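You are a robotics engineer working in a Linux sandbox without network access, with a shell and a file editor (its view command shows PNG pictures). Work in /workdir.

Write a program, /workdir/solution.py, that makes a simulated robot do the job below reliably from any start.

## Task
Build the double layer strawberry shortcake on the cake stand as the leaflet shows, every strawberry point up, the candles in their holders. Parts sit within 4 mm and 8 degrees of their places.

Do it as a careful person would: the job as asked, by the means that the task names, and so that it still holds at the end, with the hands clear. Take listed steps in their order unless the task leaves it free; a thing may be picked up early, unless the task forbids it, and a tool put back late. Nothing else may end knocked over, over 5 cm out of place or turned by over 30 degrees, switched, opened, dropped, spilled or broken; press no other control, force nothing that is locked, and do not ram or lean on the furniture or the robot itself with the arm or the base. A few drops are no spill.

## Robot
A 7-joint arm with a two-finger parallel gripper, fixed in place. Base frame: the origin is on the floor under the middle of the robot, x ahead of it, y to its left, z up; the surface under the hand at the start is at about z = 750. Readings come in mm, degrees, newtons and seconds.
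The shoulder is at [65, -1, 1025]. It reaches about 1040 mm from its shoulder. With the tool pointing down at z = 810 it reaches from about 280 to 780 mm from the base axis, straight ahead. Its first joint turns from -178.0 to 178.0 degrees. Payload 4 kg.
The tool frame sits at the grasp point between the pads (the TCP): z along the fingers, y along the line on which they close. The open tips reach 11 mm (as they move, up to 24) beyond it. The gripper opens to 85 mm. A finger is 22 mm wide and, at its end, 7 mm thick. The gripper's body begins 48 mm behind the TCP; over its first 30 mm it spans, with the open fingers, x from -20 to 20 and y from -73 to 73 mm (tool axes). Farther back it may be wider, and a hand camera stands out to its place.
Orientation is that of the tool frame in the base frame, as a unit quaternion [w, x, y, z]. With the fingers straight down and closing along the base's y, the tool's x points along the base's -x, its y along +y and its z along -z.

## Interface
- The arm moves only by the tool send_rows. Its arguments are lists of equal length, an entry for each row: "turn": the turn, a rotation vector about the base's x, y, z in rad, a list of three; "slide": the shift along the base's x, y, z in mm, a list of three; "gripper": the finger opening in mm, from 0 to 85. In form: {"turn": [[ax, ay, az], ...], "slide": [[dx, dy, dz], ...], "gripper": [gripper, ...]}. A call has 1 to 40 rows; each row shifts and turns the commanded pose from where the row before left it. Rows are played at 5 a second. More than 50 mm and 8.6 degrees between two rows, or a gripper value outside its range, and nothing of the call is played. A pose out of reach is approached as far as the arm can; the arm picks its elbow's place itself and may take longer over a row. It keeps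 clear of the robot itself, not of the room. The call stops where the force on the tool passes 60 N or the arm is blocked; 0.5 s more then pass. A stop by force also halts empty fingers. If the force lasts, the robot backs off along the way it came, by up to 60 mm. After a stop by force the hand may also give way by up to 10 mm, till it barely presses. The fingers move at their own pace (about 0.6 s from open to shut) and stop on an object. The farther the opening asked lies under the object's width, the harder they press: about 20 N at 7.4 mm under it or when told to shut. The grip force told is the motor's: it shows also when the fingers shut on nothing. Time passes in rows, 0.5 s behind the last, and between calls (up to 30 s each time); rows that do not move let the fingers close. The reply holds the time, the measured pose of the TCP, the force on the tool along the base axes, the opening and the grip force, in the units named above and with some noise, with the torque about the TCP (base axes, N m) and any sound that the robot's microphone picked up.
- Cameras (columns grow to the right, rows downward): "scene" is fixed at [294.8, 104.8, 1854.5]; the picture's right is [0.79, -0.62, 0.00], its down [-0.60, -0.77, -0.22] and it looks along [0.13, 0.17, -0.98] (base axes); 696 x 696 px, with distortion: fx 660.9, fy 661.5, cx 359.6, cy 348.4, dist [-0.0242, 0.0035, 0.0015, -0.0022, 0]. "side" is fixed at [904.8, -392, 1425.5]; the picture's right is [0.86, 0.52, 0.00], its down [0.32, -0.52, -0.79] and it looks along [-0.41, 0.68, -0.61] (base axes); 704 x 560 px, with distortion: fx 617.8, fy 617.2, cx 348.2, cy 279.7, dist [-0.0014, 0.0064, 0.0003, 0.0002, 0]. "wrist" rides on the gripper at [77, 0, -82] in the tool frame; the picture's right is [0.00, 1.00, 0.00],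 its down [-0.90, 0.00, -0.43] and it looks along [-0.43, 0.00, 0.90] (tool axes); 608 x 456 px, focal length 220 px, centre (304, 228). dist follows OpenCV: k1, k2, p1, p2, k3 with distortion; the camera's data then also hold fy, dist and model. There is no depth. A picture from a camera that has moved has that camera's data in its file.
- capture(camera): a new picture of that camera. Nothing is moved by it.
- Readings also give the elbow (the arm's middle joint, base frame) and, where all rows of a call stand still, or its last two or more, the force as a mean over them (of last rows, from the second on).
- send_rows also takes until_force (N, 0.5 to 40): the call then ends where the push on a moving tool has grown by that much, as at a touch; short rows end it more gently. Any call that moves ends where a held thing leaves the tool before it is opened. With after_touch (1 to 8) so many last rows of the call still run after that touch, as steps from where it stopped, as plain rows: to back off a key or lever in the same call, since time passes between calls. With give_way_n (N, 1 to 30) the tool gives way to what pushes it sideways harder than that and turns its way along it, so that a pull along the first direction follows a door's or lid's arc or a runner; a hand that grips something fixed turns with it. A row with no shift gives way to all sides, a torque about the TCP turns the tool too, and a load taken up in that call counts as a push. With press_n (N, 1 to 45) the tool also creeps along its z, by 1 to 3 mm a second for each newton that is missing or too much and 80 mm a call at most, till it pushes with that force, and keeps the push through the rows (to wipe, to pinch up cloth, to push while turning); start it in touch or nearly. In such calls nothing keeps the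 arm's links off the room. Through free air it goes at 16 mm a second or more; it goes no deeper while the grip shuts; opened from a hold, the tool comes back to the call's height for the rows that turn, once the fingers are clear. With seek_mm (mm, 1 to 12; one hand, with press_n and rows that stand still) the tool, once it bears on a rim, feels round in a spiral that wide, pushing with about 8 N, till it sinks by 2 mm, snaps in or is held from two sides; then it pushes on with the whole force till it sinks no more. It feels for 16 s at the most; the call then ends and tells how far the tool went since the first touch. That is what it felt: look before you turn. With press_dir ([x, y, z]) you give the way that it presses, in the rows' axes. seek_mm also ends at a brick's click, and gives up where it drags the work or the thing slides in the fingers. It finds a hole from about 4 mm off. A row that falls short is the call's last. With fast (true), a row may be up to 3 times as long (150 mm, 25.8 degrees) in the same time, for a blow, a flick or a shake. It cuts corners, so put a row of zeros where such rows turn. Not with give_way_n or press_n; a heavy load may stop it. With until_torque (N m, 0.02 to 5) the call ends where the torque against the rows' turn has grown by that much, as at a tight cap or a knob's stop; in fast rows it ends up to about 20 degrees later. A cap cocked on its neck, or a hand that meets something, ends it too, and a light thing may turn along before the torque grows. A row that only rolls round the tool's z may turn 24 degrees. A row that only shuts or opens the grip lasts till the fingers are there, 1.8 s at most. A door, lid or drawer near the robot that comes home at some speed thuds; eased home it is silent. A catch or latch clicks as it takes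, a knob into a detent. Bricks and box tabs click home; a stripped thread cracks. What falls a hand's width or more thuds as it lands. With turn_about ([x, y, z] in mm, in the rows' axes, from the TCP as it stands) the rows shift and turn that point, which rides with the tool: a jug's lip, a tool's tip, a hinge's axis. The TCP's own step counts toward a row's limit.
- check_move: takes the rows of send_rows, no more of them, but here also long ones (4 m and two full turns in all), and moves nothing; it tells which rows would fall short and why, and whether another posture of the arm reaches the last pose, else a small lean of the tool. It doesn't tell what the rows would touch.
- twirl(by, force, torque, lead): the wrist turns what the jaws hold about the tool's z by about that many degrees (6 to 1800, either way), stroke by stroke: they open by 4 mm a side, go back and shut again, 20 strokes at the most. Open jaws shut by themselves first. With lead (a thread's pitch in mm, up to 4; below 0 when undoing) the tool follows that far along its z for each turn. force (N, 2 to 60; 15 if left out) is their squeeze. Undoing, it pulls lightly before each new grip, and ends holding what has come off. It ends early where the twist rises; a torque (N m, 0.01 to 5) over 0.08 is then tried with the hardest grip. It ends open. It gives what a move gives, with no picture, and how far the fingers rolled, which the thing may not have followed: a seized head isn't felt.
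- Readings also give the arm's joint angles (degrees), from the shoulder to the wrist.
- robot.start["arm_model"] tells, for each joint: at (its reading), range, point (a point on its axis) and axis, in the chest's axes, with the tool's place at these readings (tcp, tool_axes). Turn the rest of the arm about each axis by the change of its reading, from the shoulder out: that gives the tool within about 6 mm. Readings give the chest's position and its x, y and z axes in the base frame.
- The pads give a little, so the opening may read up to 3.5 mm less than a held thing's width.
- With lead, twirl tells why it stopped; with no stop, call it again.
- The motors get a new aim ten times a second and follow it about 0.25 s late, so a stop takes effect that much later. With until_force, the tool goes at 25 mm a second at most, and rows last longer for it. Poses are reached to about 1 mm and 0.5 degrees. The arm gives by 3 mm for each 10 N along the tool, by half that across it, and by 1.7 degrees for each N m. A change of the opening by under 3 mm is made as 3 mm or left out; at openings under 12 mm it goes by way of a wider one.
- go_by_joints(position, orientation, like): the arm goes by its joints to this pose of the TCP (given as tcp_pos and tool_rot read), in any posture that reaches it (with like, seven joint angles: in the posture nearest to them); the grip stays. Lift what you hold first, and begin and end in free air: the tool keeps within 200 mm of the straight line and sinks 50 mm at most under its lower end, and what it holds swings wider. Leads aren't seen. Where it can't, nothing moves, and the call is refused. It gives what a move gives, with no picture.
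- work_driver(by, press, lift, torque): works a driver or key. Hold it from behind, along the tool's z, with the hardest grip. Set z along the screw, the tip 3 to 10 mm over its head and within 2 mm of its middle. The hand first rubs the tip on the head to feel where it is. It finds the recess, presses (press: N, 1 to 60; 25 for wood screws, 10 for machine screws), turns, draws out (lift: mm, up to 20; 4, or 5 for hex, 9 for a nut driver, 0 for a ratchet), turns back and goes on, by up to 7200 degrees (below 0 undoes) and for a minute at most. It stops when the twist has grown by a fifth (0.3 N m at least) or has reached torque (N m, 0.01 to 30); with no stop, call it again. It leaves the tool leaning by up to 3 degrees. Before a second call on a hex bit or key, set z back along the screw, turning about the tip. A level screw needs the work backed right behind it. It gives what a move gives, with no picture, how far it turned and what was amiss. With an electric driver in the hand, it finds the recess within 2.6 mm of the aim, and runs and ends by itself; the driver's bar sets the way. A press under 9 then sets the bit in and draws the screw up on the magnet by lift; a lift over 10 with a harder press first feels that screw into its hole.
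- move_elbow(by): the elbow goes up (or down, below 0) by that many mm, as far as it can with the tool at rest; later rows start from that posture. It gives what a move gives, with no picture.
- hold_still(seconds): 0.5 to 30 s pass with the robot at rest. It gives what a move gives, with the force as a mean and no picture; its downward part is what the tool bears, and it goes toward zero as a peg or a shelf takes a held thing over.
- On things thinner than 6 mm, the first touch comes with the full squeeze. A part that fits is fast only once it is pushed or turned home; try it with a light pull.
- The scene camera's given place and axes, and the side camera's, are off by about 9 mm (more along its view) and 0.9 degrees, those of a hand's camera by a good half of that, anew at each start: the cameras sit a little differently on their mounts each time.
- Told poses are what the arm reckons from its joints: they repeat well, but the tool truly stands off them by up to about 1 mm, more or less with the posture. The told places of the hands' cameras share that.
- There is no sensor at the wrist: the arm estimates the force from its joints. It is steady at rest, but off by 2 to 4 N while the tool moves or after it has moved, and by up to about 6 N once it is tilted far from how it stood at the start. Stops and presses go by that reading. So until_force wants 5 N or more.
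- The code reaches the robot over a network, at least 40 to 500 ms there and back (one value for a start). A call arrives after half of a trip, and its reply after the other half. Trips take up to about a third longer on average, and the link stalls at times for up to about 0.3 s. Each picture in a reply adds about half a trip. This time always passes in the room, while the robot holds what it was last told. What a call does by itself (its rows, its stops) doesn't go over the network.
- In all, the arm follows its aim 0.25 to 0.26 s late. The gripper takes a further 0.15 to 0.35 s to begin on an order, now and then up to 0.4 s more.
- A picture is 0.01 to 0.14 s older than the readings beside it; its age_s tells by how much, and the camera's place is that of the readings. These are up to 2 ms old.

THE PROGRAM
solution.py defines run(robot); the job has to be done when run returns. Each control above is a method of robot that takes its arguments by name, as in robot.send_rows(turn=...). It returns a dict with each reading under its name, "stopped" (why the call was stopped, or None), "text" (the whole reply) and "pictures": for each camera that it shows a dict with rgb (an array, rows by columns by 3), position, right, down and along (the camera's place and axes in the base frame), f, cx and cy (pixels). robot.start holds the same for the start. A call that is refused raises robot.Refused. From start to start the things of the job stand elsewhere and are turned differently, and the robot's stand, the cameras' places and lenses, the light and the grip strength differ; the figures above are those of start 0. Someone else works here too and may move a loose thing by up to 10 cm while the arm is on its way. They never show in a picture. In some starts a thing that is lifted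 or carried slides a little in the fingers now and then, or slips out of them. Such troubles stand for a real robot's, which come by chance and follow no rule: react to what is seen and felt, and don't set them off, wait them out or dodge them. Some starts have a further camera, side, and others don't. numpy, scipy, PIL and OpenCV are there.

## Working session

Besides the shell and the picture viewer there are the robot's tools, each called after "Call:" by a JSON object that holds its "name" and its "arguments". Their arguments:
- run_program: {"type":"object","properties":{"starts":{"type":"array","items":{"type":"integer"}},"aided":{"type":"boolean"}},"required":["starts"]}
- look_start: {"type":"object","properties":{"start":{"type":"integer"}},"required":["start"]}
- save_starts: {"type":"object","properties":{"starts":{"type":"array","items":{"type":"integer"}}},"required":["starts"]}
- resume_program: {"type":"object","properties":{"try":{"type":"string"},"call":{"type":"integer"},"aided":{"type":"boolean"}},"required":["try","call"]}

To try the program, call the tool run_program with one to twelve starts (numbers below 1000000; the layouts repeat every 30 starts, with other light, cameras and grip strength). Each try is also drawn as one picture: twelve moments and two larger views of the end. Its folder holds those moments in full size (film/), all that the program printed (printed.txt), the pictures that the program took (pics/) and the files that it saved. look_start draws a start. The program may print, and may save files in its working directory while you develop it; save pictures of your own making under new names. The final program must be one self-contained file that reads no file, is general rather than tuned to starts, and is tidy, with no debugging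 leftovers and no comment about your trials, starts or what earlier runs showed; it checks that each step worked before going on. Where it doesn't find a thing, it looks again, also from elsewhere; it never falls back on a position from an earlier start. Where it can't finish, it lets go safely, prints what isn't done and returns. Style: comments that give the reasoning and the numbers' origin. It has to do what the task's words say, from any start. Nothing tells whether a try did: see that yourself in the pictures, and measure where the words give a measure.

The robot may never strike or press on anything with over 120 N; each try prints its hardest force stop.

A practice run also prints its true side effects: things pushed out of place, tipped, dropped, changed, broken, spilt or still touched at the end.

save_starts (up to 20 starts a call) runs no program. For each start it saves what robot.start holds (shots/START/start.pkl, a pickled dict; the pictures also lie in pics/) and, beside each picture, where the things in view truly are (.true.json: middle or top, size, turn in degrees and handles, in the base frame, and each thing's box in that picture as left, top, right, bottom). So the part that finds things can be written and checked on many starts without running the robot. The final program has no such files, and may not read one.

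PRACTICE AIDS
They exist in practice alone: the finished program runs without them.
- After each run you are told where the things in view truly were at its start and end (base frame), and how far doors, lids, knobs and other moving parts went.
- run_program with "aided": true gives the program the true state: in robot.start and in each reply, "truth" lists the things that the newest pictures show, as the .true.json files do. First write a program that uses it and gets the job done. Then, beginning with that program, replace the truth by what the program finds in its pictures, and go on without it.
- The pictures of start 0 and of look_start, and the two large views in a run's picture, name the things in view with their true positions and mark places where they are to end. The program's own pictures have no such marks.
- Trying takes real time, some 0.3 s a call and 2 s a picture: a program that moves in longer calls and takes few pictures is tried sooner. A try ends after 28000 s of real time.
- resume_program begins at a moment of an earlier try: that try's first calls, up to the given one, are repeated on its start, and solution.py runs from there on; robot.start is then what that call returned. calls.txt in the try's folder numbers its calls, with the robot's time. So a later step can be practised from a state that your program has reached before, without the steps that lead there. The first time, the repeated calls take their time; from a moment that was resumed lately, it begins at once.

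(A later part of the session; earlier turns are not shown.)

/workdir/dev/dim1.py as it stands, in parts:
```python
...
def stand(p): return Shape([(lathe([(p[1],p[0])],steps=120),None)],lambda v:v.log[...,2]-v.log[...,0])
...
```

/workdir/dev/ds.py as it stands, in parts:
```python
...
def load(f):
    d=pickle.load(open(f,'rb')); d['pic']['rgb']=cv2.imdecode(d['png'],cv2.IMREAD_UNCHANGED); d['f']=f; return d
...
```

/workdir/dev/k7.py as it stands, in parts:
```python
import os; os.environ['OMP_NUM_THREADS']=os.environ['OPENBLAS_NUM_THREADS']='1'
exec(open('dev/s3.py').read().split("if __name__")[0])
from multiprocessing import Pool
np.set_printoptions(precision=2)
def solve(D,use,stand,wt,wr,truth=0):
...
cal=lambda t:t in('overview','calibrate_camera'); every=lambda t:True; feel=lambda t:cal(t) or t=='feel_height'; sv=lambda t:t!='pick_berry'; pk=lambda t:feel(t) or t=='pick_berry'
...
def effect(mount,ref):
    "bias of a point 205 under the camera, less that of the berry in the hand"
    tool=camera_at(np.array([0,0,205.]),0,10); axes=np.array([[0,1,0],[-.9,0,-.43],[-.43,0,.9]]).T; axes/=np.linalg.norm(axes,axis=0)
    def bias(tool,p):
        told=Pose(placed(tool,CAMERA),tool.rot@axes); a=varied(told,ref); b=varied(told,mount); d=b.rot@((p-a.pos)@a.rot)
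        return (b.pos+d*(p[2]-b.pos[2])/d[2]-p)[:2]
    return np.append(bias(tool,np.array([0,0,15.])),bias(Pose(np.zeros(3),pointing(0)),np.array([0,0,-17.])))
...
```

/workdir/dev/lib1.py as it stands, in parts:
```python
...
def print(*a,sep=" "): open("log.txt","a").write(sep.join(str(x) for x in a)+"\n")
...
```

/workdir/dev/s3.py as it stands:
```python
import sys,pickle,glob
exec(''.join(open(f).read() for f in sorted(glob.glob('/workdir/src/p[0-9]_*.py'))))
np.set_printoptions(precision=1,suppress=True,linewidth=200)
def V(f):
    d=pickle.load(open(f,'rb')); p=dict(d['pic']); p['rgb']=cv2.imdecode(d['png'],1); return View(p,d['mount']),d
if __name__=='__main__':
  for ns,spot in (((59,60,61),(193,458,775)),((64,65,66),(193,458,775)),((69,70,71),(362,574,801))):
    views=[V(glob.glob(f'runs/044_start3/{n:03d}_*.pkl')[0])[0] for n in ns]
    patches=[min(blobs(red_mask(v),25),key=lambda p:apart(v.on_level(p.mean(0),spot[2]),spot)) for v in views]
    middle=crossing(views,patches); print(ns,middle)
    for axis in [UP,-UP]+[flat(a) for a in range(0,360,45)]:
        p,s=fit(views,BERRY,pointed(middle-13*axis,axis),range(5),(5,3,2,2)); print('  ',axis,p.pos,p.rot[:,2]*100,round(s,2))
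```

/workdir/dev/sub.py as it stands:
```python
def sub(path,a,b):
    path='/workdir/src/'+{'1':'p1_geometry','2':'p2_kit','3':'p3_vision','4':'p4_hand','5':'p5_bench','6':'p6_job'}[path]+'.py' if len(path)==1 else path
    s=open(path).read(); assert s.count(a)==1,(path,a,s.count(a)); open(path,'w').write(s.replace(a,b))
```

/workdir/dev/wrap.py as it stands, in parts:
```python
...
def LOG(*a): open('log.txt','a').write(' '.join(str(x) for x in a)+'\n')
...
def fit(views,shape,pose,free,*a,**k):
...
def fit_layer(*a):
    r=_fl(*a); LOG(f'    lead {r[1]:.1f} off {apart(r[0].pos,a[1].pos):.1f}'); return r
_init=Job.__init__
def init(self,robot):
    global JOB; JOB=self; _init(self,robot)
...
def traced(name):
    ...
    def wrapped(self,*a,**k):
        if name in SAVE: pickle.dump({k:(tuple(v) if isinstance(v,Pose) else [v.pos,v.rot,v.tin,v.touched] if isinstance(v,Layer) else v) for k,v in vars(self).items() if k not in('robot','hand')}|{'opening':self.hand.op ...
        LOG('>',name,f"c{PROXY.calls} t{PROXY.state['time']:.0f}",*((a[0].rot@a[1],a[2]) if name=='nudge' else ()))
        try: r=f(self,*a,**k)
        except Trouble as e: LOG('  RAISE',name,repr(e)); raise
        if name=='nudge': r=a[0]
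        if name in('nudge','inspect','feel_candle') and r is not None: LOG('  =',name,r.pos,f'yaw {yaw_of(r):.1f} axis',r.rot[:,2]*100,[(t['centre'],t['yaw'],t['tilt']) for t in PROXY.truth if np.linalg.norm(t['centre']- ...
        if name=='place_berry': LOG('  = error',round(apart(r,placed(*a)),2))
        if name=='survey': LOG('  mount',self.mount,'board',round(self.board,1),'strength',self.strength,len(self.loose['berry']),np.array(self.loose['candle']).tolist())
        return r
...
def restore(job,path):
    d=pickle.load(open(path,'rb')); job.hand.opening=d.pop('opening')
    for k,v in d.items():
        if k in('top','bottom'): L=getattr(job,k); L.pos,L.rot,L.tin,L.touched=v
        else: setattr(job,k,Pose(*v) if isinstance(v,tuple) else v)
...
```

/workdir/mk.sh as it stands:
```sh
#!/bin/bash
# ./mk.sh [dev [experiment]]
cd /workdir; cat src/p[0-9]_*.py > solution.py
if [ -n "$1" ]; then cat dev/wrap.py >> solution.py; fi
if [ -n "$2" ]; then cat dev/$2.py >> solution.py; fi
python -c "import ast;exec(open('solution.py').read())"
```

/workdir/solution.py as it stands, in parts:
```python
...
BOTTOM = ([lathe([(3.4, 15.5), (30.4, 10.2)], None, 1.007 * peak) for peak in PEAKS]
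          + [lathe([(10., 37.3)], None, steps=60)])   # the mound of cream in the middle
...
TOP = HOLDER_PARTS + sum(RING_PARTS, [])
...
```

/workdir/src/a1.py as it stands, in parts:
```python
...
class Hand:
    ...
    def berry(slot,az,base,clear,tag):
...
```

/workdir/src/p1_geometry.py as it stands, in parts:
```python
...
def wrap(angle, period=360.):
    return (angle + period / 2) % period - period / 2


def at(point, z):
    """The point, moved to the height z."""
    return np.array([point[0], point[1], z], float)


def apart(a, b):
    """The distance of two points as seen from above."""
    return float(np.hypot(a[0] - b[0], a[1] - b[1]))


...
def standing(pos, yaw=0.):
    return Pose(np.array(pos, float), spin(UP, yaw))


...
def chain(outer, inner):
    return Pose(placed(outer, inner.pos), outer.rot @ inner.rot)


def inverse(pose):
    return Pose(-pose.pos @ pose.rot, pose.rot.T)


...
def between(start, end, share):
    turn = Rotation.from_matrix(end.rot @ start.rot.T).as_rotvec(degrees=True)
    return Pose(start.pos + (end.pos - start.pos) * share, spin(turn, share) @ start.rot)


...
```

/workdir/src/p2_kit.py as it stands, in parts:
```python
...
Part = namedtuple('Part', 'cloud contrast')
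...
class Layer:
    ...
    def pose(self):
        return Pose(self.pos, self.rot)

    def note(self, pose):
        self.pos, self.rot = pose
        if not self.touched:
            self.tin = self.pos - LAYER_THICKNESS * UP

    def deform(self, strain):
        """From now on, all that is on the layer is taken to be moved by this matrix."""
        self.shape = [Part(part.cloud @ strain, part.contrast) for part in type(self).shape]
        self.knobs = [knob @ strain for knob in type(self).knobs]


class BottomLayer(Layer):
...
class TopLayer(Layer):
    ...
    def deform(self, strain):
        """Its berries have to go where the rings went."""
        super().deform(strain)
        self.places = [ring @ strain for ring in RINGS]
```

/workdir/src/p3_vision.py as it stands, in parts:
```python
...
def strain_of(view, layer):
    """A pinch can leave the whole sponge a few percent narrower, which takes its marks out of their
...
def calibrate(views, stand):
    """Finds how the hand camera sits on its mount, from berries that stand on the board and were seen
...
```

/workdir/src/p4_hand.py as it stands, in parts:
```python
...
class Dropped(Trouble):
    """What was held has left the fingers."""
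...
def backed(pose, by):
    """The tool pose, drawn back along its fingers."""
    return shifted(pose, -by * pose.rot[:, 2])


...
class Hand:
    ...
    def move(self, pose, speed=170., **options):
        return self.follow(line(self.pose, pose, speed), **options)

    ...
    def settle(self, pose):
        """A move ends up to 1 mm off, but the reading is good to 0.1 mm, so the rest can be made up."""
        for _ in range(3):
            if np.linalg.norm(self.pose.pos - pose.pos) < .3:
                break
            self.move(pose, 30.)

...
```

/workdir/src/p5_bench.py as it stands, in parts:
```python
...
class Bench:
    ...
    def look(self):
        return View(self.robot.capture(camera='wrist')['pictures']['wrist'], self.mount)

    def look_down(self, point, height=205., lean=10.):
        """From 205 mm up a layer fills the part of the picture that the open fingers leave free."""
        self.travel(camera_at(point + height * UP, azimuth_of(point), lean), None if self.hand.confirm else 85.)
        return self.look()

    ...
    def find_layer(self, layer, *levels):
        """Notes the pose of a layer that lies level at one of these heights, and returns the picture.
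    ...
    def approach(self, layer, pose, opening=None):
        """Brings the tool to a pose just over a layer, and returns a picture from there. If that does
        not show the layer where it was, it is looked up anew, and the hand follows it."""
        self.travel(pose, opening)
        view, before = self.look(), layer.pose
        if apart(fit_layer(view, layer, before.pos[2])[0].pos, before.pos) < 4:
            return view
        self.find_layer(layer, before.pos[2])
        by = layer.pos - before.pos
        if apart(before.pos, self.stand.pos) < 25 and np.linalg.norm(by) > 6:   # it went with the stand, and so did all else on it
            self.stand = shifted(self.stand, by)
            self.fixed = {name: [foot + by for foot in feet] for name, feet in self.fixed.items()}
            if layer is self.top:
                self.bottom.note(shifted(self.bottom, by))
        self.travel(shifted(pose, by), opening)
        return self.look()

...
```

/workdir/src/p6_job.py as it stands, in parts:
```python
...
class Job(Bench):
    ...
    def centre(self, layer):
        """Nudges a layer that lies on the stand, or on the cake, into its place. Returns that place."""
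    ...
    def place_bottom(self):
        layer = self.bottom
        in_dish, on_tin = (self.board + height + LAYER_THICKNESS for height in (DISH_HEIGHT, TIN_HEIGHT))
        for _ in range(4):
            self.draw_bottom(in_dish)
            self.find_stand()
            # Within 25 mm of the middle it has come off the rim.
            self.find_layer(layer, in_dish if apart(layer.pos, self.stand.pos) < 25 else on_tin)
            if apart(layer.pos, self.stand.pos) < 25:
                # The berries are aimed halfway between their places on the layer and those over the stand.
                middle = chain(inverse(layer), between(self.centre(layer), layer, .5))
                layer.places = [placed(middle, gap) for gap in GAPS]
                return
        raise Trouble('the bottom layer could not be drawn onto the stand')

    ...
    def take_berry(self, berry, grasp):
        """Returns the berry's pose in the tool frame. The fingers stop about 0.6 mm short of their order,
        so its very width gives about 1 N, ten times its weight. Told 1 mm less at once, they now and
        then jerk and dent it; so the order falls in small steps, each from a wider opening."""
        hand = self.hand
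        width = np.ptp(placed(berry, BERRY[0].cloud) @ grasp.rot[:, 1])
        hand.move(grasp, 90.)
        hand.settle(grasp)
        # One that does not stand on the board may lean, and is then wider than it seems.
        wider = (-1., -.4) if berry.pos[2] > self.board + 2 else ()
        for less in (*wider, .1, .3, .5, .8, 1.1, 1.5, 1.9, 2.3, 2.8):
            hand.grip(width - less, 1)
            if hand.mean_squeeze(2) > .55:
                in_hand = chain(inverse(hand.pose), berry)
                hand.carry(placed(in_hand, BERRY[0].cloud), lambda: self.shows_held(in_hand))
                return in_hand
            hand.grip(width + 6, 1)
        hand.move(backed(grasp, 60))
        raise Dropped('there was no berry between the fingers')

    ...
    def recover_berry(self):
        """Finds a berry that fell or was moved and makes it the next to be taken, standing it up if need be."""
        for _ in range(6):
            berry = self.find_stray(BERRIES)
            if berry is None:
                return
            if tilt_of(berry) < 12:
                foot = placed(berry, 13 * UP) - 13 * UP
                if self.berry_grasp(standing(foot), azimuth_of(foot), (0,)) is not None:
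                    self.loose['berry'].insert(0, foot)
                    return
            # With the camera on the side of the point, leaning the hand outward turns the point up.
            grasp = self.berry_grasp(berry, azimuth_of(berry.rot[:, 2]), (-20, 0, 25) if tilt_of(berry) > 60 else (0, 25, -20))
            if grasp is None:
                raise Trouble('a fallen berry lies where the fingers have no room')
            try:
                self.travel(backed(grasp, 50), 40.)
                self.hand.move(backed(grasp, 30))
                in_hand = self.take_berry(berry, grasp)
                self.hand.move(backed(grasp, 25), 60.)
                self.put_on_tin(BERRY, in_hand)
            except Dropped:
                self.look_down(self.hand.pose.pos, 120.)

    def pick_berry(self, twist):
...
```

```bash
cd /workdir; cat > /tmp/ed.py <<'E'
exec(open('dev/sub.py').read())
sub('5','''        view, before = self.look(), layer.pose
        if apart(fit_layer(view, layer, before.pos[2])[0].pos, before.pos) < 4:
            return view
        self.find_layer(layer, before.pos[2])
        by = layer.pos - before.pos
        if apart(before.pos, self.stand.pos) < 25 and np.linalg.norm(by) > 6:   # it went with the stand, and so did all else on it
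''','''        view, before = self.look(), layer.pos
        if apart(fit_layer(view, layer, before[2])[0].pos, before) < 4:
            return view
        self.find_layer(layer, before[2])
        by = layer.pos - before
        if apart(before, self.stand.pos) < 25:   # it went with the stand, and so did all else on it
''')
sub('6','''                # The berries are aimed halfway between their places on the layer and those over the stand.
                middle = chain(inverse(layer), between(self.centre(layer), layer, .5))
''','''                goal = self.centre(layer)
                # The berries are aimed halfway between their places on the layer and those over the stand.
                middle = chain(inverse(layer), between(layer, goal, .5))
''')
sub('6','''        hand.move(grasp, 90.)
        hand.settle(grasp)
        # One that does not stand on the board may lean, and is then wider than it seems.
        wider = (-1., -.4) if berry.pos[2] > self.board + 2 else ()
''','''        # One that does not stand on the board has little room round it. It may also lean, and is then wider than it seems.
        awkward = berry.pos[2] > self.board + 2
        if not hand.move(grasp, 90., **{'until_force': 6} if awkward else {}):
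            hand.move(backed(grasp, 60))
            raise Dropped('a finger met something beside the berry')
        hand.settle(grasp)
        wider = (-1., -.4) if awkward else ()
''')
s=open('dev/wrap.py').read()
s=s.replace("def init(self,robot):","BOTTOM,TOP=BottomLayer.shape,TopLayer.shape\ndef init(self,robot):")
s=s.replace("[v.pos,v.rot,v.tin,v.touched] if isinstance(v,Layer)","[v.pos,v.rot,v.tin,v.touched,v.places,v.knobs,[p.cloud for p in v.shape]] if isinstance(v,Layer)")
s=s.replace("L.pos,L.rot,L.tin,L.touched=v","L.pos,L.rot,L.tin,L.touched=v[:4]; len(v)>4 and vars(L).update(places=v[4],knobs=v[5],shape=[Part(c,p.contrast) for c,p in zip(v[6],L.shape)])")
s=s.replace("_init=Job.__init__","_so=strain_of\ndef strain_of(*a):\n    r=_so(*a); LOG(f'    strain {type(a[1]).__name__} {100*(3-np.trace(r)):.1f}'); return r\n_init=Job.__init__")
open('dev/wrap.py','w').write(s)
s=open('dev/s3.py').read().replace("np.set_print","BOTTOM,TOP=BottomLayer.shape,TopLayer.shape\nnp.set_print",1); open('dev/s3.py','w').write(s)
E
python /tmp/ed.py; ./mk.sh dev
cat > dev/k10.py <<'E'
exec(open('dev/k7.py').read().split("def one")[0])
import time
def one(D):
    ref=solve(D,every,1,3,20,truth=5)
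    fs=sorted(glob.glob(D['r']+'/[0-9]*.pkl'))[:8]; views=[]
    for f in fs: v,d=V(f); v.camera=v.told; views.append(v)
    st=[t for t in V(fs[1])[1]['truth'] if 'stand' in t['name']][0]; t=time.process_time()
    m,sp=calibrate(views,standing(at(st['centre'],D['board'])+[6,-5,0]))
    return np.r_[effect(D['mount'],ref),effect(m,ref),len(sp),time.process_time()-t]
DS=pickle.load(open('/tmp/cal.pkl','rb'))
with Pool(2) as p: R=np.array(p.map(one,DS))
print(R); print(np.sqrt((R**2).mean(0)))
E
python dev/k10.py
cat > dev/k11.py <<'E'
exec(open('dev/s3.py').read().split("if __name__")[0])
import re
for r in sys.argv[1:]:
    log=open(r+'/log.txt').read(); out=[]
    for m in list(re.finditer(r'#(\d+) .*find_layer.*\n.*BOTTOM \[(.*?)\].*?yaw (\S+)',log.split('> fill')[0]))[:4]:
        v,d=V(glob.glob(f'{r}/{int(m[1]):03d}_*.pkl')[0]); L=BottomLayer(); L.note(standing(list(map(float,m[2].split())),float(m[3])))
        S=strain_of(v,L); L.deform(S); p,s=fit([v],L.shape,L.pose,(0,1,5),(3,2)); out.append(f'{100*(3-np.trace(S)):.1f} {(p.pos-L.pos)[:2]} {s:.2f}')
    print(r[5:],' | '.join(out))
E
python dev/k11.py runs/066*
```

```text
[[-0.03 -0.13  0.54 -0.03 -0.06 -0.15 -0.07 -0.06 14.    1.6 ]
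 [ 0.12 -0.12 -0.02 -0.07  0.12 -0.15  0.13 -0.12 14.    1.67]
 [ 0.1  -0.06  0.88 -0.04  0.05 -0.1   0.33 -0.08 14.    1.6 ]
 [-0.08 -0.13  0.22 -0.15 -0.12 -0.16 -0.15 -0.21 14.    1.69]
 [-0.    0.2   0.26  0.18 -0.01  0.16 -0.06  0.09 14.    1.55]
 [-0.11 -0.29 -0.9  -0.28 -0.06 -0.25 -0.22 -0.19 14.    1.66]
 [ 0.02  0.03  0.38  0.11  0.04  0.01 -0.04  0.07 14.    1.7 ]
 [-0.1  -0.1  -0.39 -0.16 -0.07 -0.06 -0.22 -0.09 14.    2.14]
 [ 0.16 -0.03 -0.23 -0.06  0.21 -0.02  0.1  -0.   14.    1.59]
 [ 0.01 -0.16 -0.52 -0.19  0.03 -0.12 -0.14 -0.11 14.    1.39]
 [ 0.01 -0.22 -0.84 -0.19  0.08 -0.22 -0.09 -0.21 14.    1.55]
 [ 0.11  0.1   0.04  0.11  0.12  0.08  0.11  0.07 14.    1.44]
 [-0.07  0.01  0.09  0.01 -0.07 -0.   -0.26  0.01 14.    1.92]
 [-0.02 -0.04  0.29 -0.03 -0.08 -0.06 -0.04 -0.08 14.    1.53]
 [ 0.27 -0.27 -0.54 -0.25  0.37 -0.24  0.33 -0.22 14.    1.96]
 [-0.19 -0.08 -0.06 -0.09 -0.25 -0.12 -0.37 -0.14 14.    1.66]
 [-0.02 -0.06  0.09 -0.06 -0.02 -0.05 -0.1  -0.03 14.    1.42]
 [ 0.08  0.01  0.37  0.1   0.08 -0.    0.03  0.03 14.    1.76]
 [ 0.01  0.04  0.37  0.04 -0.01  0.02 -0.07 -0.   14.    1.74]
 [-0.01  0.03 -0.12 -0.02  0.02  0.01 -0.13 -0.04 14.    1.87]
 [ 0.14 -0.    0.19  0.02  0.06 -0.05  0.03 -0.05 14.    1.43]
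 [ 0.06 -0.13  0.44 -0.09  0.04 -0.14  0.09 -0.1  14.    1.62]
 [ 0.11 -0.    0.25 -0.02  0.09 -0.02  0.09 -0.04 14.    1.74]
 [ 0.   -0.   -0.02 -0.03  0.01 -0.04  0.1  -0.1  14.    1.46]]
[ 0.1   0.12  0.42  0.12  0.12  0.12  0.17  0.11 14.    1.66]
066_start30 0.0 [ 0. -0.] 0.64 | 2.2 [0.6 0.3] 0.65 | 2.0 [0.6 0.2] 0.56 | 1.7 [0.6 0.1] 0.55
066_start32 0.0 [-0.  0.] 0.63 | 0.0 [ 0. -0.] 0.66 | 0.0 [0. 0.] 0.65
066_start33 0.0 [0.  0.1] 0.56 | 0.0 [0. 0.] 0.61 | 0.0 [-0.  0.] 0.61 | 0.0 [ 0. -0.] 0.61
066_start36 0.0 [ 0. -0.] 0.64 | 0.6 [0.2 0.1] 0.59 | 0.0 [-0.  -0.1] 0.56 | 0.2 [0.  0.1] 0.55
066_start40 0.0 [-0.  0.] 0.66 | 4.2 [-0.7 -0.5] 0.65 | 2.5 [0.5 0.2] 0.51 | 2.3 [0.8 0.3] 0.51
066_start43 0.0 [0. 0.] 0.65 | 4.0 [1.1 0.6] 0.65 | 2.3 [0.3 0.2] 0.49 | 2.4 [-0.5 -0.2] 0.49
066_start46 0.0 [-0.  0.] 0.64 | 0.0 [-0. -0.] 0.68 | 0.0 [-0.  0.] 0.67 | 0.0 [-0. -0.] 0.65
066_start48 0.0 [-0.1  0. ] 0.61 | 0.0 [-0.  -0.1] 0.64 | 0.0 [-0.  0.] 0.66
066_start49 0.0 [ 0. -0.] 0.65 | 2.4 [0.3 0.1] 0.63 | 1.6 [0.6 0.2] 0.60
066_start65 0.0 [ 0. -0.] 0.63 | 0.0 [-0. -0.] 0.67 | 0.0 [0. 0.] 0.61 | 0.0 [0. 0.] 0.64
066_start71 0.0 [ 0. -0.] 0.63 | 0.0 [-0.  0.] 0.67 | 0.2 [-0.1  0. ] 0.67
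066_start75 0.0 [-0. -0.] 0.62 | 2.7 [0.7 0.4] 0.64 | 1.3 [0.3 0.1] 0.51 | 1.5 [0.3 0.1] 0.54
```

```bash
cd /workdir; sed -n 182,230p runs/066_start40/log.txt | cut -c1-200; tail -12 runs/066_start40/calls.txt | cut -c1-300
```

```text
  grip take_berry -1 -> 31.7/0.0 Fz 4.4
  grip take_berry 37.7 -> 38.4/0.1 Fz 4.2
  grip take_berry 31.4 -> 31.2/0.1 Fz 4.8
  grip take_berry -1 -> 31.2/0.2 Fz 4.2
  grip take_berry 37.7 -> 38.1/0.1 Fz 4.0
  grip take_berry 31.2 -> 30.7/0.0 Fz 2.5
  grip take_berry -1 -> 30.7/0.2 Fz 2.5
  grip take_berry 37.7 -> 38.4/0.1 Fz 4.4
  grip take_berry 30.9 -> 31.2/0.1 Fz 4.0
  grip take_berry -1 -> 31.2/0.1 Fz 4.4
  grip take_berry 37.7 -> 38.4/0.1 Fz 4.7
  grip take_berry 30.6 -> 30.7/0.1 Fz 4.0
  grip take_berry -1 -> 30.7/0.1 Fz 4.8
  grip take_berry 37.7 -> 38.7/0.1 Fz 1.5
  grip take_berry 30.2 -> 30.1/0.0 Fz 4.3
  grip take_berry -1 -> 30.1/0.1 Fz 5.7
  grip take_berry 37.7 -> 38.4/0.0 Fz 4.4
  grip take_berry 29.8 -> 29.6/0.0 Fz 3.6
  grip take_berry -1 -> 29.6/0.1 Fz 3.8
  grip take_berry 37.7 -> 38.7/0.2 Fz 1.6
  grip take_berry 29.4 -> 28.0/0.0 Fz 3.4
  grip take_berry -1 -> 28.0/0.0 Fz 3.5
  grip take_berry 37.7 -> 38.4/0.0 Fz 3.6
  grip take_berry 28.9 -> 27.5/0.0 Fz 4.5
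  grip take_berry -1 -> 27.5/0.1 Fz 3.8
  grip take_berry 37.7 -> 38.7/0.2 Fz 2.5
  RAISE recover_berry Trouble('a place is out of reach')
  RAISE fill Trouble('a place is out of reach')
252 561.6 s send_rows
253 563.5 s send_rows
254 564.9 s hold_still
255 566.3 s send_rows
256 567.7 s send_rows
257 569.0 s hold_still
258 574.9 s send_rows
259 576.1 s send_rows
260 577.4 s hold_still
261 578.9 s send_rows
262 580.7 s send_rows
263 582.9 s send_rows
```

```bash
cd /workdir; cat > /tmp/ed.py <<'E'
exec(open('dev/sub.py').read())
sub('6','''            except Dropped:
                self.look_down(self.hand.pose.pos, 120.)
''','''            except Trouble:
                if self.hand.confirm:   # only empty fingers can try again
                    raise
                self.look_down(berry.pos, 150.)
''')
E
python /tmp/ed.py; ./mk.sh dev
```

```text
(no output)
```

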